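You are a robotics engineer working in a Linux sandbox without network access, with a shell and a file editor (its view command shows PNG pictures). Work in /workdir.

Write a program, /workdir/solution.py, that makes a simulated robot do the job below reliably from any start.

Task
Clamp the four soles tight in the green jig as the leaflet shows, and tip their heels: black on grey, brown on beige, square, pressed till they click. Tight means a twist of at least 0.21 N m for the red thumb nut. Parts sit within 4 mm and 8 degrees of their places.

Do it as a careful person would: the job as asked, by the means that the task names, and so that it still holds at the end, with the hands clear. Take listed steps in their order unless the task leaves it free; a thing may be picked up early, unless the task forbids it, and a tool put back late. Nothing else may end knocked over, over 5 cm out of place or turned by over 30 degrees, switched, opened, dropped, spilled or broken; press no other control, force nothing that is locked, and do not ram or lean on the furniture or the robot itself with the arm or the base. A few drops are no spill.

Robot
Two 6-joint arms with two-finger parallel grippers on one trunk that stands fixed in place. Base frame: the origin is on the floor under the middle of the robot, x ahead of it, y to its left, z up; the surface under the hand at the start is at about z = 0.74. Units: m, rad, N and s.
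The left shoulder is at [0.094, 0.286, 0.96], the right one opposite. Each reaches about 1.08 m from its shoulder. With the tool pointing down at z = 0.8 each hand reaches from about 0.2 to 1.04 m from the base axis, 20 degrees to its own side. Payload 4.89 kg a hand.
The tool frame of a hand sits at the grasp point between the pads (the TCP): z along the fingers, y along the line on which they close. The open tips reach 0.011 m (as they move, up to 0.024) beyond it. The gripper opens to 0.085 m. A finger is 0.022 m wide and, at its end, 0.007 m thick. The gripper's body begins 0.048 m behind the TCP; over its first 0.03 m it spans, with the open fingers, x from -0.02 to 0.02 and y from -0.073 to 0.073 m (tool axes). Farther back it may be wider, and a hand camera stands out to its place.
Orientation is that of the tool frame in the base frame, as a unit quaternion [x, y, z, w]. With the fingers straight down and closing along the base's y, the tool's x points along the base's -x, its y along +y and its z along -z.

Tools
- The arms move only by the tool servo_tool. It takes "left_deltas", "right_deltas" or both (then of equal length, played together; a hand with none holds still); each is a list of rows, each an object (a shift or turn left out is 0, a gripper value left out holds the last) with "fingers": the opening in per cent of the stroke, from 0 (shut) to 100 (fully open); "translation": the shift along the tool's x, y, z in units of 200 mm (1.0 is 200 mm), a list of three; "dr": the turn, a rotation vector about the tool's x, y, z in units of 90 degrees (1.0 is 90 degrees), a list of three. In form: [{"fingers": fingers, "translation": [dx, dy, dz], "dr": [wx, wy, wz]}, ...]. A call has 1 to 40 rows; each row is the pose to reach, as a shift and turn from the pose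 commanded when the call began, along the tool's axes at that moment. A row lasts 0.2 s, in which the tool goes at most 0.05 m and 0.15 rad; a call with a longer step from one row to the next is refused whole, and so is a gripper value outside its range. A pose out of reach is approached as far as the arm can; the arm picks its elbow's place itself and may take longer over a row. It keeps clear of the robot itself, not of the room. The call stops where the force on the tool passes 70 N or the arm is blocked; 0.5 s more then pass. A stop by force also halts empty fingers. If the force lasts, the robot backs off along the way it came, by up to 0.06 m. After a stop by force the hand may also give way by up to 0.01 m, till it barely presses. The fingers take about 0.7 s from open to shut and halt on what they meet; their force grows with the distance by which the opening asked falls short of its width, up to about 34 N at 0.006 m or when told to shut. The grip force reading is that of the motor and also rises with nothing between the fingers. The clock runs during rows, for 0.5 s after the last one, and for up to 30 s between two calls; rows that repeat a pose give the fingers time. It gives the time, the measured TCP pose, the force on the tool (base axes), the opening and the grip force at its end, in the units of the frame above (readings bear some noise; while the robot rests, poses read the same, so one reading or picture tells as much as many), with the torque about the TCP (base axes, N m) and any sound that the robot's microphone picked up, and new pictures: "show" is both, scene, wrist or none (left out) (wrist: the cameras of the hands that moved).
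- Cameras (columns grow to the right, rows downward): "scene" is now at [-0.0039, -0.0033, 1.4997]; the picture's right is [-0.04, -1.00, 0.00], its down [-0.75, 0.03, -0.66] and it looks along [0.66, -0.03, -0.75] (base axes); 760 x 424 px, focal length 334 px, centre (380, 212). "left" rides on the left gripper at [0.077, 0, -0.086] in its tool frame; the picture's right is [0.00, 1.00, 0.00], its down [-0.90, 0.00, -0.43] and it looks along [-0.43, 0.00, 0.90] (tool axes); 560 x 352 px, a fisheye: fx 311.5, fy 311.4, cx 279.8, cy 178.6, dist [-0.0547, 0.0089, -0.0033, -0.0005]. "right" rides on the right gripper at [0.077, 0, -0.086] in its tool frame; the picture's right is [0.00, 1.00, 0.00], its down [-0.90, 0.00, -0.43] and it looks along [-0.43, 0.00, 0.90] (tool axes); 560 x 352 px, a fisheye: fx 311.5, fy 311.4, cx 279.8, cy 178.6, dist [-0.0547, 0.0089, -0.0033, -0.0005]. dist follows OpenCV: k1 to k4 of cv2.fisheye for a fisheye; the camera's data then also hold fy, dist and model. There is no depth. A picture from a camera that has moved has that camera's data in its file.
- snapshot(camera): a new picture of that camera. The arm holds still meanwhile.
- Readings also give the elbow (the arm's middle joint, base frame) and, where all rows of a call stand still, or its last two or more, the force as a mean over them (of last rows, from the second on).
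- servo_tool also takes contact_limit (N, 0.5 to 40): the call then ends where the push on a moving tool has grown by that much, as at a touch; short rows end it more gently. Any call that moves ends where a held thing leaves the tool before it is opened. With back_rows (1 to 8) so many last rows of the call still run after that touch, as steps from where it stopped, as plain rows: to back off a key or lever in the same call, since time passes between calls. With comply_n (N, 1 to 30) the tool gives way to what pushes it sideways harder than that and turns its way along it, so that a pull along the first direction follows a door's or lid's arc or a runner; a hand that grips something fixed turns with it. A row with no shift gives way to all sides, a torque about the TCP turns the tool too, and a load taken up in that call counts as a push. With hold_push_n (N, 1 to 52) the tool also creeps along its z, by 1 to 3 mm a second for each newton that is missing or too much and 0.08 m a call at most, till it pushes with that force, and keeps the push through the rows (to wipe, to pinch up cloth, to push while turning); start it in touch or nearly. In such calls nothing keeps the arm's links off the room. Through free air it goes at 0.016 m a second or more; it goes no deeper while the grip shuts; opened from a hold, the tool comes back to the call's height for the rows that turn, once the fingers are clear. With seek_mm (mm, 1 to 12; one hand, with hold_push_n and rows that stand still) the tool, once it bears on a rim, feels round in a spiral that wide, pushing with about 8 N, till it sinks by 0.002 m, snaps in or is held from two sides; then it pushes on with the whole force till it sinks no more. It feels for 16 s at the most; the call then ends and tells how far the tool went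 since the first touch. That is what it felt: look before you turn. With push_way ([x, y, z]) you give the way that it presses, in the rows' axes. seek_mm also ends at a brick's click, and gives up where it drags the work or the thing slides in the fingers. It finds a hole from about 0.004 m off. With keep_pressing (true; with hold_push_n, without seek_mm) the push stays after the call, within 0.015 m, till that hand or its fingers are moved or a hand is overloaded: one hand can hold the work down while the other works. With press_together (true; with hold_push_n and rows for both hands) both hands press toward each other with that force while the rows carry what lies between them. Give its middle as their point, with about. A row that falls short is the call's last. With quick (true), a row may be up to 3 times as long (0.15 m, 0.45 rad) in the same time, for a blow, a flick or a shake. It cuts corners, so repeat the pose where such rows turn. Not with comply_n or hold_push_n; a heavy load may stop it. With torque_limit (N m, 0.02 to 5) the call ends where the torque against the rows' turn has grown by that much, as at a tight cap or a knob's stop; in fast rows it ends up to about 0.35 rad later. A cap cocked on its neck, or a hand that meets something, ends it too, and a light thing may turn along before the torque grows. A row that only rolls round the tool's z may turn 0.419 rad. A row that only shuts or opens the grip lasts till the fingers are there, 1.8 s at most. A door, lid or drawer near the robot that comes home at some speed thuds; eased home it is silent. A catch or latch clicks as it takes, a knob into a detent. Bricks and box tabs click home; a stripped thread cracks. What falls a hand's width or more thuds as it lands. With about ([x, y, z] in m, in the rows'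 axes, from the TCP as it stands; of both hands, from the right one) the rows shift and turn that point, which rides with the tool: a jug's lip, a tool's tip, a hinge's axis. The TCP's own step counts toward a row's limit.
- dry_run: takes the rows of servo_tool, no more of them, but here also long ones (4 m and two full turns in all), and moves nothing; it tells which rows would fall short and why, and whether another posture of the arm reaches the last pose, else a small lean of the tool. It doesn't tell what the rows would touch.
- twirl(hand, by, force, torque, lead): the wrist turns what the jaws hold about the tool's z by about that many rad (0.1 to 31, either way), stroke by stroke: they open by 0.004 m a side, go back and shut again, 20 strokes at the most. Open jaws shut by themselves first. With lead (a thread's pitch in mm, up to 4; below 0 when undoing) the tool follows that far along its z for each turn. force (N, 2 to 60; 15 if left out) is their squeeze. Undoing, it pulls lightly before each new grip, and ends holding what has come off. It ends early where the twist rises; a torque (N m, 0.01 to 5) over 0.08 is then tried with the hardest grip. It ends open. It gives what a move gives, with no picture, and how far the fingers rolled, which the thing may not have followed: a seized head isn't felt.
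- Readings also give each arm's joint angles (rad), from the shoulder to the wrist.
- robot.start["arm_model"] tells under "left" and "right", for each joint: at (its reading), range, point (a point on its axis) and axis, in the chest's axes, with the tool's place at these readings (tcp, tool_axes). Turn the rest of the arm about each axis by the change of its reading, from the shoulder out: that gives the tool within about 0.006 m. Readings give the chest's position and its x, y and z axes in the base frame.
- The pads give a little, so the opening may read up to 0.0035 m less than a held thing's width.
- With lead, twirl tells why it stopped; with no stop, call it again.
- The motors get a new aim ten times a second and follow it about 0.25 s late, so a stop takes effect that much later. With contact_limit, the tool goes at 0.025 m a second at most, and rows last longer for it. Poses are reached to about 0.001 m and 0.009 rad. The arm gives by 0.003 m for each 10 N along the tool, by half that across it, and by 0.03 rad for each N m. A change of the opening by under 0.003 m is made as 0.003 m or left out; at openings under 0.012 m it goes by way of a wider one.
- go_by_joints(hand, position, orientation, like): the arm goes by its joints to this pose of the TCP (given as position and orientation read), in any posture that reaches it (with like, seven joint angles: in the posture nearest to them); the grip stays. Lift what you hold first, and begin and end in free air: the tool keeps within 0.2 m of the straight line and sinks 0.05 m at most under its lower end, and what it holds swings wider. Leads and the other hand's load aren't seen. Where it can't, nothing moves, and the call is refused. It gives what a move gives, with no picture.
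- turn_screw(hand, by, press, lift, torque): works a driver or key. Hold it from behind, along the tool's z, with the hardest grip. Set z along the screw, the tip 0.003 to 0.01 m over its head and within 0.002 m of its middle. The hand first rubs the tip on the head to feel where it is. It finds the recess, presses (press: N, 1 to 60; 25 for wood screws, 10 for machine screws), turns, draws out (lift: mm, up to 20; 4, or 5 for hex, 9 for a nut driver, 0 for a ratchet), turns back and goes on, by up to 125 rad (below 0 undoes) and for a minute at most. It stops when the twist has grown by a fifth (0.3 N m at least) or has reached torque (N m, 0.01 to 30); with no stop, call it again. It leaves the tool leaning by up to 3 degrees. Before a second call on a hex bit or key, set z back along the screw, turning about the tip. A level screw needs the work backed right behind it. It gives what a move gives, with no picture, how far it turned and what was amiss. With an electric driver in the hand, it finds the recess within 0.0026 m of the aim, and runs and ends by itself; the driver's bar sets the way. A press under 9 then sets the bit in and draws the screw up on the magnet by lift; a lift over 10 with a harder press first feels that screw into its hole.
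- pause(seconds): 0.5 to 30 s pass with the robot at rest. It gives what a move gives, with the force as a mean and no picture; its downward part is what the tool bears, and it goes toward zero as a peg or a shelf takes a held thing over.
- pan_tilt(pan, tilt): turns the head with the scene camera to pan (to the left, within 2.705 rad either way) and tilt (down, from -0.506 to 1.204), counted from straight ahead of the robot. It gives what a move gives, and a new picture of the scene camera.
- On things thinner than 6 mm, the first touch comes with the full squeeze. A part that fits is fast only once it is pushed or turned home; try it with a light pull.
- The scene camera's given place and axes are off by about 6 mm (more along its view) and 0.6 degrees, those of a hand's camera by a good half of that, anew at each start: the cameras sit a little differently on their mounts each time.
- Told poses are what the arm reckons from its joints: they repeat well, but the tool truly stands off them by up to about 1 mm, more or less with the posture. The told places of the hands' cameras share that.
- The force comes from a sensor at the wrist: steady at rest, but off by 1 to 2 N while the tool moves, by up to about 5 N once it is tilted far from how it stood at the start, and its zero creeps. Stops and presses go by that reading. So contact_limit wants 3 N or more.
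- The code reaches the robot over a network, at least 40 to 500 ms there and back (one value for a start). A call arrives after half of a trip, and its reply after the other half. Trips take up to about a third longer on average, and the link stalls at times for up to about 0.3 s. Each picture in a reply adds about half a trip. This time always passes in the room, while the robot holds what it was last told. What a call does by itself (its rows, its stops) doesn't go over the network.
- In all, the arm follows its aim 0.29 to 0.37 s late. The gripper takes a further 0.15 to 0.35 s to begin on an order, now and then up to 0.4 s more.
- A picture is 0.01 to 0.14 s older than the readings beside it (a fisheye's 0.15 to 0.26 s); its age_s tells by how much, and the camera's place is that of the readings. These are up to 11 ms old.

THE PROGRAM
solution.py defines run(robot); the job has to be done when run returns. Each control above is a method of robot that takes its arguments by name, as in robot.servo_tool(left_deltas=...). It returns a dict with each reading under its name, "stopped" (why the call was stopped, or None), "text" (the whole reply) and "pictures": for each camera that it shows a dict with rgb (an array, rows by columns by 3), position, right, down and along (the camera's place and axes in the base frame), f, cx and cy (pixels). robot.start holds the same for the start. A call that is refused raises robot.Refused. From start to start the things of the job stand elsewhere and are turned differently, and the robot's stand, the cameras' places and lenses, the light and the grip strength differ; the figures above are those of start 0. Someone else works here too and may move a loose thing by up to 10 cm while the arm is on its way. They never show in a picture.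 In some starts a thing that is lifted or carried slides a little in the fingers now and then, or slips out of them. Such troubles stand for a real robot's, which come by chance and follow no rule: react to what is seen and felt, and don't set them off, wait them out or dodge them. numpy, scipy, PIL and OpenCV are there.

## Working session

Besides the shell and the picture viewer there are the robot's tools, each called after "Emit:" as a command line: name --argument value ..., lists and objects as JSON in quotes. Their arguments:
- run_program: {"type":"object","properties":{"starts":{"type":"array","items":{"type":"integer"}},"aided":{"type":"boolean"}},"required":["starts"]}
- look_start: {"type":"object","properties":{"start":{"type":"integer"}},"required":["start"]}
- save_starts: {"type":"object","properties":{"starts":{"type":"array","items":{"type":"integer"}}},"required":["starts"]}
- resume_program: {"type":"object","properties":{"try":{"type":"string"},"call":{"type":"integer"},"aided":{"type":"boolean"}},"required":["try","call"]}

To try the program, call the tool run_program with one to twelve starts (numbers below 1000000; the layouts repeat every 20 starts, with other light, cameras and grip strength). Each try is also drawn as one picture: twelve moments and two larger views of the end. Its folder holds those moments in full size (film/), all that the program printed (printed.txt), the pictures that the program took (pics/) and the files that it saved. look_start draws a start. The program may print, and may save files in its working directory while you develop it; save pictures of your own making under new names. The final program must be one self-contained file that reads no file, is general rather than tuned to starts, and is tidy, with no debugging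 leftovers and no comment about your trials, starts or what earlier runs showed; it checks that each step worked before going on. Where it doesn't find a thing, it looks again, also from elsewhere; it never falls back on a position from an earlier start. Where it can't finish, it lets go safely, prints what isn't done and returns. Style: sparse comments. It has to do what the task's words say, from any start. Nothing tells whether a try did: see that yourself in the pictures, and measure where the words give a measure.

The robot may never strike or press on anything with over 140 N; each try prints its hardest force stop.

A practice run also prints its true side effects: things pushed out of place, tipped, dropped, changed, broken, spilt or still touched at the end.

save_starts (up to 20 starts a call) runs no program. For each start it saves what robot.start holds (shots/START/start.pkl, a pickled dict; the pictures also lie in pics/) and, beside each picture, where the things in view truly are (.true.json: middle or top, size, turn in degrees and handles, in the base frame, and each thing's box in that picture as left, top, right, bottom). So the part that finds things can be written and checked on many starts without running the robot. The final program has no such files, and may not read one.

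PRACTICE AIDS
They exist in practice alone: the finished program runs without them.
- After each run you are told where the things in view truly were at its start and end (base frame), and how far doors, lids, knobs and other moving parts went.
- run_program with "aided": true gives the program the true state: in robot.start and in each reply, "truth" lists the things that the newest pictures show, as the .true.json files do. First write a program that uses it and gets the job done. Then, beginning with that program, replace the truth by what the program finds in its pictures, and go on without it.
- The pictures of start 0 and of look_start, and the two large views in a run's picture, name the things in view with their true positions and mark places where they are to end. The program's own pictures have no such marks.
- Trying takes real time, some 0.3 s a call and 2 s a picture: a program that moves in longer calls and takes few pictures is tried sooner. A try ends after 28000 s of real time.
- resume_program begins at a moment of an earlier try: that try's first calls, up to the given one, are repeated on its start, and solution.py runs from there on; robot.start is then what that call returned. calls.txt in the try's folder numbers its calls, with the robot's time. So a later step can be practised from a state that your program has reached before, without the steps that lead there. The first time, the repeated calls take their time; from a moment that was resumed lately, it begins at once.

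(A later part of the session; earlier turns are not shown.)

View /workdir/v/m.png

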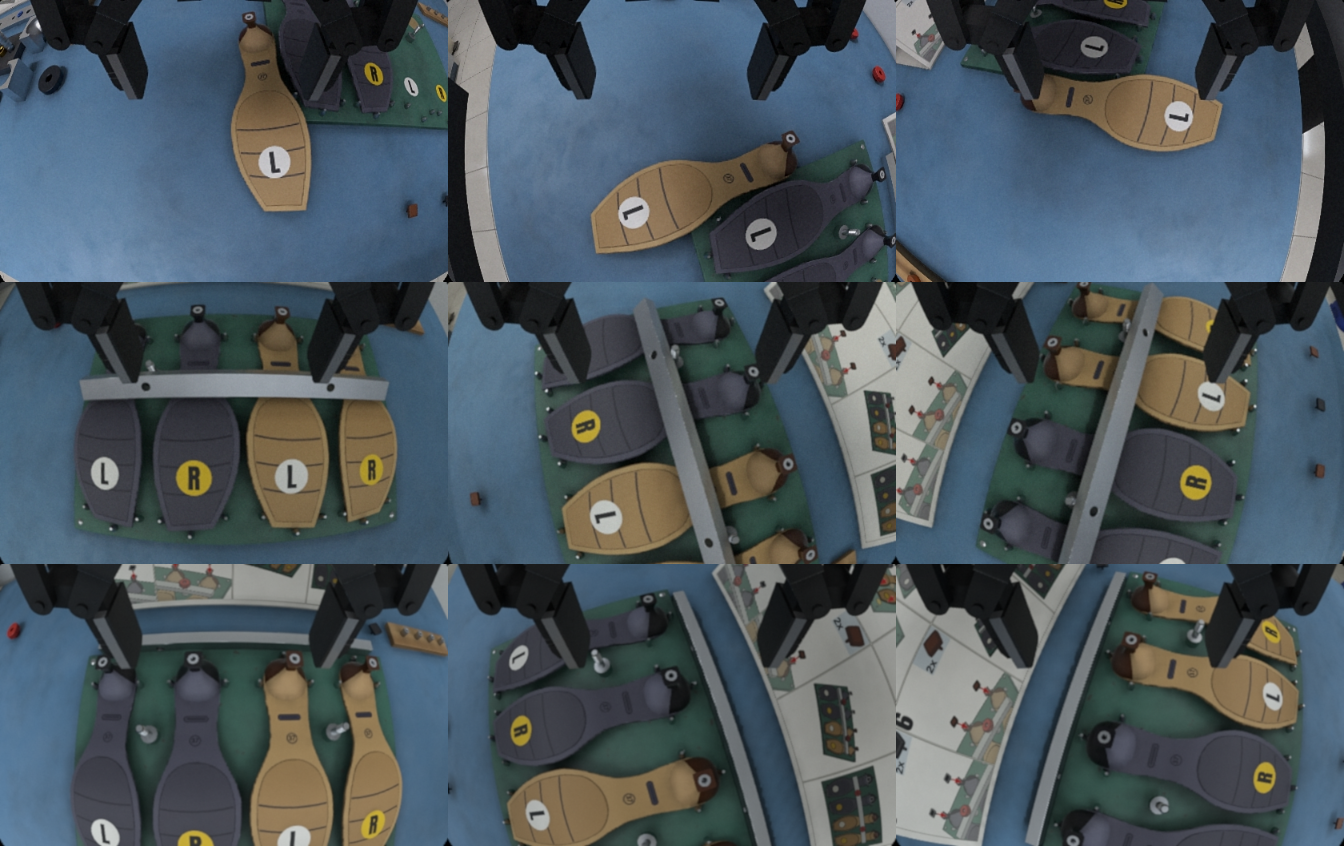

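```bash
cd /workdir; wc -l src/*.py; cat src/a_base.py src/a_models.py
```

```text
  129 src/a_base.py
  253 src/a_models.py
  106 src/b_view.py
  136 src/c_fit.py
   93 src/c_search.py
  155 src/d_arm.py
   80 src/e_terrain.py
  249 src/f_bench.py
  158 src/g_hands.py
  282 src/h_job.py
 1641 total
"""Clamp four soles in the green jig and tip their heels, as the leaflet shows."""
import collections
import contextlib
import functools
import itertools
import math

import cv2
import numpy as np
from scipy.spatial.transform import Rotation

TABLE = 0.74
UP = np.array([0.0, 0.0, 1.0])
FULL_OPENING = 0.085


class Trouble(Exception):
    """A step went wrong; it is looked at afresh and tried again."""


# ---------------------------------------------------------------- geometry

def turned(vector):
    return cv2.Rodrigues(np.asarray(vector, float))[0]


def turn_of(matrix):
    return Rotation.from_matrix(matrix[:3, :3]).as_rotvec()


def rigid(turn, place):
    pose = np.eye(4)
    pose[:3, :3], pose[:3, 3] = turn, place
    return pose


def placed(place, yaw=0.0, pitch=0.0, roll=0.0):
    return rigid(turned([0, 0, yaw]) @ turned([0, pitch, 0]) @ turned([roll, 0, 0]), place)


def shifted(pose, by):
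    return rigid(pose[:3, :3], pose[:3, 3] + by)


def inverse(pose):
    return rigid(pose[:3, :3].T, -pose[:3, :3].T @ pose[:3, 3])


def apply(pose, points):
    return np.asarray(points, float) @ pose[:3, :3].T + pose[:3, 3]


def heading(pose):
    return math.atan2(pose[1, 0], pose[0, 0])


def tilt(pose):
    return math.acos(np.clip(pose[2, 2], -1, 1))


def wrapped(angle, period=2 * math.pi):
    return (angle + period / 2) % period - period / 2


def apart(a, b):
    return math.hypot(a[0] - b[0], a[1] - b[1])


def box(x, y, z):
    return np.array(list(itertools.product(x, y, z)), float)


def circle(centre, radius, count=16):
    angles = np.arange(count) * 2 * math.pi / count
    return centre + radius * np.stack([np.cos(angles), np.sin(angles), 0 * angles], 1)


def cylinder(x, y, radius, z, count=16):
    return np.vstack([circle(np.array([x, y, level]), radius, count) for level in z])


def skin(corners, spacing):
    """Points on the faces of the box round these corners."""
    ticks = [np.linspace(low, high, math.ceil((high - low) / spacing) + 1)
             for low, high in zip(corners.min(0), corners.max(0))]
    points = np.stack(np.meshgrid(*ticks), -1).reshape(-1, 3)
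    return points[((points == corners.min(0)) | (points == corners.max(0))).any(1)]


def overlap(solids, others):
    """Whether two sets of solids share ground, seen from above."""
    hulls = [[cv2.convexHull(np.float32(solid[:, :2] * 1000)) for solid in group] for group in (solids, others)]
    return any(cv2.intersectConvexConvex(*pair)[0] > 1 for pair in itertools.product(*hulls))


DOWN = placed([0, 0, 0], pitch=math.pi)


def tool_pose(place, yaw=0.0, pitch=0.0, roll=0.0):
    """Fingers down; at yaw 0 the camera is on the robot's side, and a positive pitch lowers it."""
    return placed(place, yaw, -pitch, roll) @ DOWN


def tool_angles(pose):
    return Rotation.from_matrix((pose @ DOWN)[:3, :3]).as_euler("ZYX") * [1, -1, 1]


def finger_reach(opening):
    """How far the finger ends stand beyond the grasp point."""
    return math.sqrt(0.05749 ** 2 - (opening / 2 - 0.0055) ** 2) - 0.033


def finger_solids(opening):
    inner, end = opening / 2, finger_reach(opening)
    finger = [box((-0.011, 0.011), (inner, inner + 0.007), (end - 0.007, end)),
              box((-0.011, 0.011), (inner, inner + 0.012), (end - 0.04, end - 0.007)),
              box((-0.016, 0.016), (inner, inner + 0.032), (end - 0.062, end - 0.04)),
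              box((-0.02, 0.02), (0.04, 0.06), (-0.095, end - 0.062)),
              box((-0.012, 0.012), (0.06, 0.073), (-0.095, end - 0.08))]
    return finger + [solid * [1, -1, 1] for solid in finger] + [box((-0.02, 0.02), (-0.045, 0.045), (-0.1, -0.048))]


@functools.lru_cache(maxsize=64)
def hand_points(opening):
    """Points all over the hand, its wrist and its camera, in the tool's frame."""
    solids = finger_solids(opening) + [box((-0.057, -0.036), (-0.018, 0.018), (-0.122, -0.082)),
                                       box((0.04, 0.099), (-0.02, 0.02), (-0.12, -0.08))]
    wrist = cylinder(0, 0, 0.04, np.arange(-0.29, -0.095, 0.01), 24)
    return np.vstack([wrist] + [skin(solid, min(0.01, max(0.003, np.ptp(solid, axis=0).min() / 3))) for solid in solids])


# ---------------------------------------------------------------- the kit
# The jig's frame lies on its plate between the studs, x toward the heels.

PLATE = box((-0.172, 0.103), (-0.19, 0.19), (-0.012, 0))
JIG_TOP = TABLE + 0.012
SLOTS = (0.1425, 0.0475, -0.0475, -0.1425)
STUDS = (0.095, -0.095)
JIG_SOLIDS = ([PLATE, box((-0.171, -0.142), (-0.185, 0.185), (0, 0.011))]
              + [cylinder(x, slot + y, 0.004, (0, 0.011))
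                 for slot in SLOTS for x, y in ((0.058, 0.03), (0.058, -0.03), (0.092, 0))]
              + [cylinder(0, y, radius, (0, top)) for y in STUDS for radius, top in ((0.009, 0.012), (0.004, 0.042))])
JIG_MARKS = ([(cylinder(0.0618, slot, 0.023, [0], 32), "tan") for slot in SLOTS]
             + [(cylinder(-0.109, slot, 0.017, [0], 32), colour) for slot, colour in zip(SLOTS, ("white", "yellow") * 2)])
RING = np.array([0.1056, 0, 0.0457])
LABEL = np.array([-0.0702, 0, 0.016])
SOLE_WIDTHS = ((-0.121, 0.021), (-0.09, 0.033), (-0.07, 0.039), (-0.045, 0.043), (-0.02, 0.041), (0.0, 0.033),
               (0.025, 0.023), (0.05, 0.022), (0.09, 0.025), (0.11, 0.021), (0.125, 0.009))


class Thing:
    """A loose thing.

    solids: what to keep clear of. marks: outlines and colours that a top view shows, sought at these yaws and levels.
    parts: what is fitted to the pictures, the pose giving by about the leeway; a true fit has at least this support.
    frame: the jig's pose as the arm that last saw the thing reckons it. seen: measured closely and left alone since.
    """
    cell, yaws, levels = 0.004, [0.0], [TABLE]
    leeway, support = (0.002, 0.002, 0.002, 0.0, 0.0, 0.1), 0.6

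    def __init__(self, name):
        self.name, self.pose, self.frame = name, None, None
        self.seen = self.fast = False

    @property
    def place(self):
        return self.pose[:3, 3]

    def standing(self):
        return [] if self.pose is None else [apply(self.pose, solid) for solid in self.solids]

    def belongs(self, in_jig):
        return True

    def parts_at(self, pose):
        return self.parts

    def guesses(self, pose):
        return [(pose, self.leeway)]


class Part(Thing):
    """A thing that goes to a seat in the jig, in any of its turns, and rests up to `proud` above it till made fast.

    The pads close on the point, their ends one of the depths below it; held, it reads between the widths.
    """
    point, rolls, distance, partings = np.zeros(3), [0.0], 0.14, None
    turns, proud, play, slant, askew = [0.0], 0.0, 0.003, 0.025, 0.09
    touch, pace, graze, shy = 5, 0.002, 4, 0.0035

    def __init__(self, name, seat=None):
        super().__init__(name)
        self.seat, self.failed_grasps = seat, []

    def off_seat(self, pose=None):
        return inverse(self.frame @ self.seat) @ (self.pose if pose is None else pose)

    def over_seat(self, pose):
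        return self.frame is not None and self.seat is not None and math.hypot(*self.off_seat(pose)[:2, 3]) < 0.006

    def sits(self):
        """Whether it is believed to be in its seat."""
        if self.pose is None or not self.over_seat(self.pose):
            return False
        off = self.off_seat()
        square = min(abs(wrapped(heading(off) - turn)) for turn in self.turns) < self.askew
        return square and tilt(off) < self.slant and math.hypot(*off[:2, 3]) < self.play and -0.004 < off[2, 3] < self.proud + 0.004

    def upright(self):
        return tilt(self.pose) < 0.3

    def body(self):
        return np.vstack([skin(solid, 0.006) for solid in self.solids])

    def grip_axes(self):
        return [self.pose[:3, 1], -self.pose[:3, 1]]

    def leans(self):
        return 0.0, 0.15, -0.15, 0.3, -0.3, 0.45

    def ways_down(self, hold):
        """Pitches of the tool for setting it down, each with a cost."""
        return [(-lean_of(hold), 0.0)]


def lean_of(hold):
    """How far a held thing is tipped about the closing line while the fingers point down."""
    return math.atan2(hold[0, 2], -hold[2, 2])


class Sole(Part):
    """Its frame lies under its middle, x toward the heel."""
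    yaws, levels = np.radians(np.arange(0, 360, 4)), [TABLE + 0.004, JIG_TOP + 0.01]
    leeway, support = (0.002, 0.002, 0.002, 0.003, 0.015, 0.03), 0.7
    solids = [np.vstack([box([x], (-width, width), (0, top)) for x, width in SOLE_WIDTHS[first:last]])
              for first, last, top in ((0, 6, 0.017), (5, 7, 0.016), (6, 8, 0.012), (7, 11, 0.01))]
    solids += [cylinder(0.1, 0, 0.023, (0, 0.026)), box((0.097, 0.114), (-0.0085, 0.0085), (0, RING[2]))]
    room = [box((-0.14, 0.02), (-0.052, 0.052), [0]), box((0.005, 0.053), (-0.06, 0.06), [0]), box((0, 0.143), (-0.035, 0.035), [0])]
    depths, openings, partings, width, widths = (0.0045, 0.002), (0.078, 0.068, 0.06), (0.06,), 0.036, (0.028, 0.056)

    def __init__(self, hand, colour, slot):
        super().__init__(f"{hand} {colour} sole", placed([-0.0387, slot, 0]))
        self.point = np.array([0.029, 0.0016 if hand == "left" else -0.0016, 0.008])
        label = circle(LABEL, 0.017, 32), "white" if hand == "left" else "yellow"
        self.parts = [label, (circle(RING, 0.00535), "steel")]
        rim = [(x, side * width, 0.016) for side in (1, -1) for x, width in SOLE_WIDTHS[:9][::side]]
        self.marks = [(np.array(rim), colour), label]

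    def guesses(self, pose):
        level = placed(pose[:3, 3], heading(pose))
        others = [level @ placed(LABEL, yaw, pitch) @ placed(-LABEL)
                  for pitch in (0, -0.06, 0.06) for yaw in np.radians([0, 3, -3, 6, -6, 9, -9])]
        return [(guess, self.leeway) for guess in [level @ placed([0, 0, 0], 0, -math.asin(pose[2, 0]))] + others]


class Bar(Part):
    yaws, levels = np.radians(np.arange(0, 180, 2)), [TABLE + 0.01, JIG_TOP + 0.025]
    leeway, support = (0.002, 0.002, 0.002, 0.003, 0.03, 0.05), 0.62
    solids = [box((-0.175, 0.175), (-0.012, 0.012), (-0.007, 0.007))]
    room = [box((-0.18, 0.18), (-0.016, 0.016), [0]), box((-0.02, 0.02), (-0.034, 0.034), [0])]
    marks = [(solids[0][1::2], "steel")]
    parts = marks + [(cylinder(x, 0, 0.0045, [0.0062]), "hole") for x in STUDS]
    depths, rolls, turns = (0.005, 0.002, -0.001), (0.0, 0.12, -0.12), (0.0, math.pi)
    openings, width, widths = (0.036, 0.031), 0.024, (0.01, 0.027)

    def __init__(self):
        super().__init__("clamp bar", placed([0, 0, 0.021], math.pi / 2))

    def parts_at(self, pose):
        return self.marks if self.over_seat(pose) else self.parts

    def guesses(self, pose):
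        if self.over_seat(pose):
            return [(pose, (0.0, *self.leeway[1:]))]
        return [(pose @ placed([x, 0, 0]), self.leeway) for x in (0, 0.005, -0.005, 0.01, -0.01, 0.015, -0.015)]


class Small(Part):
    """A flat head on a stem, which may topple and lie at one of the rests; its frame lies in the middle of the head."""
    cell, distance, play, slant, pace, graze = 0.002, 0.075, 0.004, 0.33, 0.001, 1.5
    room = [box((-0.04, 0.04), (-0.04, 0.04), [0])]

    def guesses(self, pose):
        yaw = heading(pose) if abs(pose[2, 2]) > 0.9 else 0.0
        leans = (0.0, 0.1) if self.over_seat(pose) and self.off_seat(pose)[2, 3] > 0.002 else (0.0,)
        return [(placed(pose[:3, 3], yaw + more), (0.002, 0.002, 0.002, lean, lean, 0.3)) for lean in leans for more in self.yaws]

    def body(self):
        return np.vstack(self.solids)

    def grip_axes(self):
        axes = [side * self.pose[:3, axis] for axis in (0, 1) for side in (1, -1)]
        return [axis for axis in axes if abs(axis[2]) < 0.72]

    def leans(self):
        return super().leans() + (() if self.upright() else (-0.5, -0.65, -0.8, -0.95, -1.1))

    def ways_down(self, hold):
        rests = [side * rest for rest in self.rests for side in (1, -1) if rest < tilt(self.pose) + 0.3]
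        return [(wrapped(rest - lean_of(hold)), 3 * abs(rest)) for rest in [0.0] + rests]


class Nut(Small):
    levels, rests = TABLE + np.array([0.011, 0.025, 0.04, 0.055]), [math.pi / 2, math.pi]
    solids = [cylinder(0, 0, 0.0148, (-0.0056, 0.0062), 24), cylinder(0, 0, 0.008, (-0.0126, 0))]
    parts = [(cylinder(0, 0, 0.0148, (-0.0052, 0.0062), 32), "red")]
    marks = [(cylinder(0, 0, 0.013, [0.005]), "red")]
    depths, openings, width, widths = (0.0085, 0.006, 0.004), (0.044, 0.037), 0.029, (0.026, 0.032)
    turns, proud, askew, touch = np.radians(np.arange(0, 360, 30)), 0.007, math.pi, 4

    def __init__(self, stud):
        super().__init__("red nut", placed([0, stud, 0.0408]))
        self.twists = 0

    def grip_axes(self):
        across = np.cross(UP, self.pose[:3, 2])
        if np.linalg.norm(across) < 0.3:
            return list(circle(np.zeros(3), 1, 12))
        return [side * across / np.linalg.norm(across) for side in (1, -1)]

    def stem_shows(self, view, pose):
        """How well the picture bears out the hub's end and the hole's mouth."""
        def redness(height, radius):
            ring = apply(pose, circle(height * UP, radius))
            return likeness(view.sample(view.tones, view.project(ring)[None]), "red").mean()

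        facing = pose[:3, 2] @ view.toward(pose[:3, 3])
        mouth = 0.0062 if facing < 0 else -0.0126
        return redness(-0.0116, 0.007) + abs(facing) * (redness(mouth, 0.0052) - redness(mouth, 0.003))


class Tip(Small):
    yaws, levels = np.radians([0, 30, 60]), TABLE + np.array([0.004, 0.015, 0.027, 0.04])
    support, rests = 0.52, [0.98, 1.45, math.pi / 2, math.pi]
    solids = [np.vstack([box((-x, x), (-y, y), (-0.0024, 0.0024)) for x, y in ((0.0089, 0.008), (0.008, 0.0089))]),
              cylinder(0, 0, 0.0015, (-0.0142, 0), 8)]
    depths, openings, width, widths = (0.0055, 0.004, 0.0025, 0.001), (0.028, 0.023), 0.018, (0.0155, 0.02)
    turns, proud, askew, touch, shy = np.radians([0, 90, 180, 270]), 0.0055, 0.11, 3, 0.002

    def __init__(self, colour):
        super().__init__(f"{colour} tip")
        head = np.vstack([box((-x, x), (-y, y), (-0.001, 0.0022)) for x, y in ((0.0087, 0.0077), (0.0077, 0.0087))])
        self.parts, self.marks = [(head, colour)], [(cylinder(0, 0, 0.007, [0.002]), colour + "ish")]

    def stem_shows(self, view, pose):
        """How clearly the picture shows the peg as a streak; behind the head it needn't."""
        ray = view.toward(pose[:3, 3])
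        across = np.cross(pose[:3, 2], ray)
        peg = apply(pose, np.linspace(-0.004, -0.012, 9)[:, None] * UP)
        lines = peg[:, None] + np.linspace(-0.0045, 0.0045, 19)[:, None] * across / np.linalg.norm(across)
        profile = view.sample(view.tones, view.project(lines)).mean(0)
        left, right = profile[6:13] - profile[:7], profile[6:13] - profile[12:]
        streak = np.linalg.norm(np.minimum(np.abs(left), np.abs(right)) * (left * right > 0), axis=1).max()
        return max(streak, 0.1) if pose[:3, 2] @ ray < -0.7 else streak


class Holder(Thing):
    yaws = np.radians(np.arange(0, 180, 5))
    support = 0.5
    solids = [box((-0.08, 0.08), (-0.02, 0.02), (0, 0.012))]
    solids += [cylinder(x, 0, 0.0054, (0, 0.026)) for x in (-0.054, -0.018, 0.018, 0.054)]
    marks = [(solids[0], "beige")]
    parts = marks + [(socket[16:], "steel") for socket in solids[1:]]


class Leaflet(Thing):
    """It stands behind the jig, so far to the side; its frame lies in the middle of its front foot."""
    yaws = np.radians(np.arange(-30, 31, 2))
    leeway, support = (0.003, 0.0, 0.0, 0.0, 0.0, 0.03), 0.3
    solids = [box((0.193 * part, 0.2), (-0.21, 0.21), (0, 0.265 * (part + 0.0125))) for part in np.arange(0, 1, 0.0125)]
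    marks = [(box((0, 0.04), (-0.21, 0.21), [0.002]), "steel")]
    parts = [(np.vstack([box([0], (-0.21, 0.21), [0]), box([0.03], (-0.21, 0.21), [0.041])]), "steel")]

    def __init__(self, name, aside):
        super().__init__(name)
        self.aside = aside

    def belongs(self, in_jig):
        return in_jig[0, 3] > 0.148 and self.aside[0] <= abs(in_jig[1, 3]) < self.aside[1]

    def guesses(self, pose):
        return [(pose @ placed([x, 0, 0]), self.leeway) for x in (0, 0.007, -0.007)]
```

```bash
cd /workdir; cat src/b_view.py src/c_fit.py src/c_search.py
```

```text
# ---------------------------------------------------------------- cameras

# Mean and spread of log(red / green), log(blue / green) and log brightness, the last against the table's.
COLOURS = {
    "table": ((-0.27, 0.19, 0.0), (0.13, 0.1, 1.1)),
    "jig": ((-0.35, -0.10, -0.15), (0.17, 0.09, 0.9)),
    "white": ((0.0, -0.02, 0.65), (0.1, 0.09, 0.45)),
    "yellow": ((0.16, -1.1, 0.25), (0.17, 0.55, 0.5)),
    "tan": ((0.16, -0.32, 0.05), (0.1, 0.11, 0.55)),
    "beige": ((0.22, -0.36, 0.05), (0.1, 0.13, 0.7)),
    "grey": ((0.02, 0.12, -0.3), (0.09, 0.07, 0.5)),
    "steel": ((0.0, 0.0, 0.3), (0.09, 0.08, 0.6)),
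    "black": ((0.01, 0.05, -0.85), (0.12, 0.1, 0.7)),
    "brown": ((0.45, -0.27, -0.5), (0.18, 0.18, 0.7)),
    "blackish": ((-0.05, 0.05, -0.96), (0.21, 0.11, 0.72)),
    "brownish": ((0.4, -0.21, -0.55), (0.23, 0.25, 0.6)),
    "red": ((1.1, -0.1, -0.5), (0.5, 0.25, 0.9)),
    "hole": ((0.0, 0.05, -1.5), (0.3, 0.3, 1.2)),
}


def likeness(tones, colour):
    mean, spread = np.array(COLOURS[colour], np.float32)
    return 1 / (1 + (((tones - mean) / spread) ** 2).sum(-1) ** 3)


def tones_of(rgb):
    """The picture's log colours, freed of the cast and exposure that the table and jig show."""
    red, green, blue = np.moveaxis(np.log(cv2.GaussianBlur(rgb, (0, 0), 0.8) + 4), -1, 0)
    tones = np.stack([red - green, blue - green, (red + green + blue) / 3], -1)
    off = np.vstack([tones[::4, ::4].reshape(-1, 3) - COLOURS[name][0] for name in ("table", "jig")])
    cast = np.zeros(3)
    for width in (0.14, 0.1, 0.07):
        near = np.linalg.norm((off - cast)[:, :2], axis=1) < width
        cast = np.median(off[near], 0) if near.any() else cast
    return (tones - cast).astype(np.float32)


def picture_axes(picture):
    u, _, vt = np.linalg.svd(np.array([picture["right"], picture["down"], picture["along"]], float).T)
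    return u @ vt


class Lens:
    """Where a hand's camera sits: a shift from the grasp point and a small turn, in the camera's axes."""

    def __init__(self, picture, grasp_point):
        self.told = np.r_[(picture["position"] - np.array(grasp_point)) @ picture_axes(picture), 0, 0, 0]
        self.mount = self.told.copy()


class View:
    def __init__(self, picture, lens=None, tool=None, opening=0.0):
        self.rgb = picture["rgb"].astype(np.float32)
        self.tones = tones_of(self.rgb)
        self.focus = np.array([picture["f"], picture.get("fy", picture["f"])])
        self.centre = np.array([picture["cx"], picture["cy"]])
        self.bend = picture.get("dist")
        self.told = rigid(picture_axes(picture), picture["position"] if lens is None else tool[:3, 3])
        self.lens, self.tool, self.opening = lens, tool, opening
        self.place()
        self.mask_hand()

    def place(self):
        mount = np.zeros(6) if self.lens is None else self.lens.mount
        self.pose = self.told @ rigid(turned(mount[3:]), mount[:3])
        self.eye = self.pose[:3, 3]

    def mask_hand(self):
        """Marks the pixels that the hand leaves open."""
        hidden = np.zeros(self.rgb.shape[:2], np.uint8)
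        for solid in finger_solids(self.opening) if self.lens else ():
            cv2.fillConvexPoly(hidden, cv2.convexHull(self.project(apply(self.tool, skin(solid, 0.02))).astype(np.int32)), 1)
        self.open = 1 - cv2.dilate(hidden, np.ones((9, 9))).astype(np.float32)

    def bent(self, angle):
        return np.polyval([*self.bend[::-1], 1], angle * angle)

    def project(self, points):
        local = (np.asarray(points, float) - self.eye) @ self.pose[:3, :3]
        if self.bend is None:
            scale = 1 / np.maximum(local[..., 2], 1e-6)
        else:
            across = np.hypot(local[..., 0], local[..., 1]) + 1e-12
            angle = np.minimum(np.arctan2(across, local[..., 2]), 1.4)
            scale = angle * self.bent(angle) / across
        return self.centre + self.focus * local[..., :2] * scale[..., None]

    def grain(self):
        """For each pixel, the form that tells how clearly an edge runs across a given normal."""
        dx, dy = (cv2.Sobel(self.tones, -1, *order, scale=1 / 8) for order in ((1, 0), (0, 1)))
        form = np.stack([(dx * dx).sum(-1), 2 * (dx * dy).sum(-1), (dy * dy).sum(-1)], -1)
        return form / (form[..., :1] + form[..., 2:] + 0.0016) * self.open[..., None]

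    def toward(self, point):
        return (point - self.eye) / np.linalg.norm(point - self.eye)

    def shows(self, points):
        return self.sample(self.open, self.project(points)[None])[0]

    def sample(self, layer, pixels):
        pixels = np.clip(pixels, -9, 9999).astype(np.float32)
        return cv2.remap(layer, pixels[..., 0], pixels[..., 1], cv2.INTER_LINEAR)


# ---------------------------------------------------------------- fitting shapes to pictures

def outline(view, pose, solid):
    """Points along the outline of a convex solid, in its own frame, with their pixels and outward normals."""
    rays = apply(pose, solid) - view.eye
    toward = rays.mean(0) / np.linalg.norm(rays.mean(0))
    flat = rays @ np.linalg.svd(toward[None])[2][1:].T / np.maximum(rays @ toward, 1e-4)[:, None]
    corners = solid[cv2.convexHull(flat.astype(np.float32) * 1000, returnPoints=False)[:, 0]]
    corners = np.vstack([corners, corners[:1]])
    run = np.r_[0, np.linalg.norm(np.diff(view.project(apply(pose, corners)), axis=0), axis=1).cumsum()]
    count = int(np.clip(run[-1] / 2.5, 12, 150))
    at = (np.arange(count) + 0.5) / count * run[-1]
    points, ahead = (np.stack([np.interp(at + step, run, axis) for axis in corners.T], 1) for step in (0, 0.05))
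    pixels = view.project(apply(pose, points))
    normals = (view.project(apply(pose, ahead)) - pixels)[:, ::-1] * [1, -1]
    normals /= np.linalg.norm(normals, axis=1, keepdims=True) + 1e-12
    return points, pixels, normals * np.sign(((pixels - pixels.mean(0)) * normals).sum())


class Edges:
    """Where a view shows the rim of a solid's colour, within reach (pixels) of its outline."""

    def __init__(self, view, pose, solid, colour, reach):
        points, pixels, normals = outline(view, pose, solid)
        steps = np.arange(-reach - 2, reach + 2.1, 0.5)
        lines = pixels[:, None] + steps[:, None] * normals[:, None]
        seen = view.sample(view.open, lines).min(1) > 0.9
        along = normals[:, None, ::-1] * [1, -1]
        rgb = sum(view.sample(view.rgb, lines + shift * along) for shift in (-1, 0, 1)) / 3
        alike = likeness(view.sample(view.tones, lines), colour)
        slope = np.linalg.norm(rgb[:, 5:-3] - rgb[:, 3:-5], axis=-1)
        rim = alike[:, :-8] - alike[:, 8:]
        best = (slope * (rim + 0.1 * alike[:, :-8])).argmax(1)
        rows = np.arange(len(best))
        near = np.abs(np.arange(slope.shape[1]) - best[:, None]) <= 3
        weight = near * np.maximum(slope - 0.6 * slope[rows, best, None], 0) + 1e-9
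        found = seen & (rim[rows, best] > 0.25)
        self.view, self.tried = view, seen.sum()
        self.points, self.normals = points[found], normals[found]
        self.offsets = ((pixels * normals).sum(1) + weight @ steps[4:-4] / weight.sum(1))[found]

    def misses(self, pose):
        return (self.view.project(apply(pose, self.points)) * self.normals).sum(1) - self.offsets


def nudged(pose, change):
    return pose @ rigid(turned(change[3:]), change[:3])


def solve(misses, leeway, scale):
    """The change, held within about the leeway, that makes the misses least; far misses count little."""
    change = np.zeros(len(leeway))
    for _ in range(5):
        now = misses(change * leeway)
        slopes = np.stack([(misses((change + 1e-3 * unit) * leeway) - now) / 1e-3 if free else 0 * now
                           for unit, free in zip(np.eye(len(leeway)), leeway)], 1)
        weighted = slopes.T / (1 + (now / scale) ** 2)
        change -= np.linalg.solve(weighted @ slopes + np.eye(len(leeway)), weighted @ now + change)
    return change * leeway


def fit(views, pose, parts, leeway, reaches=(6, 3, 2)):
    """Moves the pose till the parts' outlines lie on the pictures' edges; also gives the share that do."""
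    for reach in reaches:
        edges = [[Edges(view, pose, solid, colour, reach) for view in views] for solid, colour in parts]
        found = [(index, edge) for index, part in enumerate(edges) for edge in part if len(edge.points)]
        if not found:
            return pose, 0.0

        def misses(change):
            moved, swell = nudged(pose, change[:6]), change[6:]
            return np.concatenate([edge.misses(moved) + swell[index] for index, edge in found])

        pose = nudged(pose, solve(misses, np.r_[leeway, [0.2] * len(parts)], reach / 4)[:6])
    return pose, np.mean([support(part, pose) for part in edges])


def support(edges, pose):
    good = sum((1 / (1 + edge.misses(pose) ** 4)).sum() for edge in edges)
    return good / max(sum(edge.tried for edge in edges), 10)


def slide(views, pose, solids, step, count):
    """Shifts two joined solids on a grid till their silhouette lies best on edges of any colour; gives how well, too."""
    shifts = step * np.stack(np.meshgrid(*[np.arange(-count, count + 1)] * 3), -1).reshape(-1, 3)
    scores = 0
    for view in views:
        rims = [outline(view, pose, solid)[1:] for solid in solids]
        outer = [((pixels[:, None] - others) * normals).sum(-1).max(1) > 0.5 for (pixels, _), (others, normals) in zip(rims, rims[::-1])]
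        pixels, normals = (np.vstack(values)[np.concatenate(outer)] for values in zip(*rims))
        moves = view.project(pose[:3, 3] + shifts) - view.project(pose[:3, 3])
        reach = np.abs(moves).max() + 0.01
        half = int(np.clip(reach / 1.2, 3, 15))
        grid = np.stack(np.meshgrid(*[np.linspace(-reach, reach, 2 * half + 1)] * 2), -1).reshape(-1, 1, 2)
        weights = np.float32(normals[:, [0, 0, 1]] * normals[:, [0, 1, 1]] / len(normals))
        chart = view.sample(view.grain, grid + pixels).reshape(2 * half + 1, 2 * half + 1, -1) @ weights.ravel()
        scores = scores + view.sample(chart, (moves / reach + 1)[None] * half)[0] / len(views)
    return shifted(pose, shifts[scores.argmax()]), scores.max()


def tumble(views, place, solids):
    """The pose of a small thing that may lie any way up near this place, with how well its silhouette shows."""
    rough = [slide(views, placed(place, *np.radians([yaw, pitch])), solids, 0.0012, 7)
             for pitch in (0, 30, 56, 90, 124, 150, 180) for yaw in range(0, 360 if pitch % 180 else 90, 15)]
    fine = []
    for pose, _ in sorted(rough, key=lambda found: -found[1])[:4]:
        best = slide(views, pose, solids, 0.0004, 3)
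        for angle, axis, side in itertools.product((0.16, 0.08, 0.04), np.eye(3), (1, -1)):
            other = slide(views, best[0] @ rigid(turned(side * angle * axis), 0), solids, 0.0004, 3)
            best = max(best, other, key=lambda found: found[1])
        fine.append(best)
    return max(fine, key=lambda found: found[1])


def calibrate(views, jig):
    """Finds the camera's seat on the hand and the jig's pose together, from the marks on the jig."""
    lens = views[0].lens
    leeway = np.array([0.003, 0.003, 0.003, 0.005, 0.005, 0.005, 0.01, 0.01, 0, 0, 0, 0.03])
    for reach in (20, 12, 6, 3, 2):
        edges = [Edges(view, jig, solid, colour, reach) for view in views for solid, colour in JIG_MARKS]
        mount = lens.mount

        def misses(change):
            lens.mount = mount + change[:6]
            for view in views:
                view.place()
            return np.concatenate([edge.misses(nudged(jig, change[6:])) for edge in edges])

        change = solve(misses, leeway, reach / 4)
        misses(change)
        jig = nudged(jig, change[6:])
    for view in views:
        view.mask_hand()
    return jig, support(edges, jig)


# ---------------------------------------------------------------- searching

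class Plan:
    """Views laid over each other as a map of the table between two corners."""

    def __init__(self, views, low, high, cell):
        self.views, self.low, self.cell, self.laid = views, np.array(low[:2]), cell, {}
        self.xs, self.ys = (np.arange(low[axis], high[axis], cell) for axis in (0, 1))

    def grid(self, height):
        return np.stack(np.broadcast_arrays(self.xs[:, None], self.ys, height), -1)

    def lay(self, height):
        """For each view, its tones at this height and how much they count."""
        if height not in self.laid:
            grid = self.grid(height)
            self.laid = {height: []}
            for view in self.views:
                pixels = view.project(grid)
                weight = view.sample(view.open, pixels) / ((grid - view.eye) ** 2).sum(-1) ** 2
                self.laid[height].append((view.sample(view.tones, pixels), weight.astype(np.float32)))
        return self.laid[height]

    def layer(self, colour, height, doubt=1e-3):
        """How like the colour the views are; where they weigh little against the doubt, it fades."""
        laid = self.lay(height)
        return sum(likeness(tones, colour) * weight for tones, weight in laid) / (sum(weight for _, weight in laid) + doubt)

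    def bare(self, height):
        """Where some view shows table or jig through this height, and where any view reaches."""
        laid = self.lay(height)
        bare = [(likeness(tones, "table") + likeness(tones, "jig") > 0.5) & (weight > 1) for tones, weight in laid]
        return np.any(bare, 0), np.any([weight > 1 for _, weight in laid], 0)

    def table_top(self, frame):
        """The corners of the rectangle, square to the frame, round the largest patch of table and jig."""
        mask = self.layer("table", TABLE) + self.layer("jig", TABLE) > 0.5
        mask = cv2.morphologyEx(mask.astype(np.uint8), cv2.MORPH_OPEN, np.ones((5, 5)))
        patches = cv2.connectedComponents(cv2.dilate(mask, np.ones((11, 11))))[1] * mask
        points = apply(inverse(frame), self.grid(0)[patches == np.bincount(patches.ravel())[1:].argmax() + 1])
        return np.float32(apply(frame, box(*np.percentile(points, [0.1, 99.9], 0).T[:2], [0]))[[0, 1, 3, 2], :2])

    def strips(self, mask, top):
        """The mask as solids of this height."""
        steps = np.argwhere(np.diff(mask, axis=1, prepend=False, append=False)).reshape(-1, 4)
        return [box(self.low[0] + self.cell * (row + np.array([-0.5, 0.5])),
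                    self.low[1] + self.cell * (np.array([first, last]) - 0.5), [top]) for row, first, _, last in steps]

    def stencil(self, corners, yaw):
        """Weighs what lies inside the outline against a band round it."""
        if len(np.unique(corners[:, 2])) > 1 or len(corners) == 4:
            corners = corners[cv2.convexHull(corners[:, :2].astype(np.float32), returnPoints=False)[:, 0]]
        corners = apply(placed([0, 0, 0], yaw), corners)[:, 1::-1] / self.cell
        half = int(np.abs(corners).max()) + 5
        inside = np.zeros((2 * half + 1,) * 2, np.float32)
        cv2.fillPoly(inside, [np.rint((corners + half) * 16).astype(np.int32)], 1, shift=4)
        band = cv2.dilate(inside, np.ones((7, 7))) - inside
        return inside / inside.sum() - 0.7 * band / band.sum()

    def matches(self, marks, yaws, levels, least, allowed=None):
        """Poses at which the marks show, best first."""
        best = np.zeros((len(self.xs), len(self.ys)), np.float32)
        how, doubt = np.zeros(best.shape + (2,)), 20 if self.views[0].lens else 1e-3
        for level in levels:
            layers = [self.layer(colour, level + corners[:, 2].max(), doubt) for corners, colour in marks]
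            for yaw in yaws:
                scores = [cv2.filter2D(layer, -1, self.stencil(corners, yaw), borderType=cv2.BORDER_CONSTANT)
                          for layer, (corners, _) in zip(layers, marks)]
                score = 1 / np.mean(1 / np.maximum(scores, 1e-3), 0)
                how[score > best + 1e-3] = level, yaw
                best = np.maximum(best, score)
        peaks = np.argwhere((best == cv2.dilate(best, np.ones((11, 11)))) & (best > least))
        found = [(placed([self.xs[i], self.ys[j], how[i, j, 0]], how[i, j, 1]), best[i, j]) for i, j in peaks]
        found = [(pose, score) for pose, score in found if allowed is None or allowed(pose)]
        return sorted(found, key=lambda match: -match[1])[:12]


def middles(thing, pose):
    return apply(pose, [solid.mean(0) for solid, _ in thing.parts_at(pose)])


def locate(views, thing, pose):
    """The best fit of the thing near this pose, with its support."""
    best = pose, thing.leeway, 0.0
    for guess, leeway in thing.guesses(pose):
        found, share = fit(views, guess, thing.parts_at(guess), leeway)
        if share > best[2] + 0.02:
            best = found, leeway, share
        if share > 0.8:
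            break
    return fit(views, best[0], thing.parts_at(best[0]), best[1], (2, 2))
```

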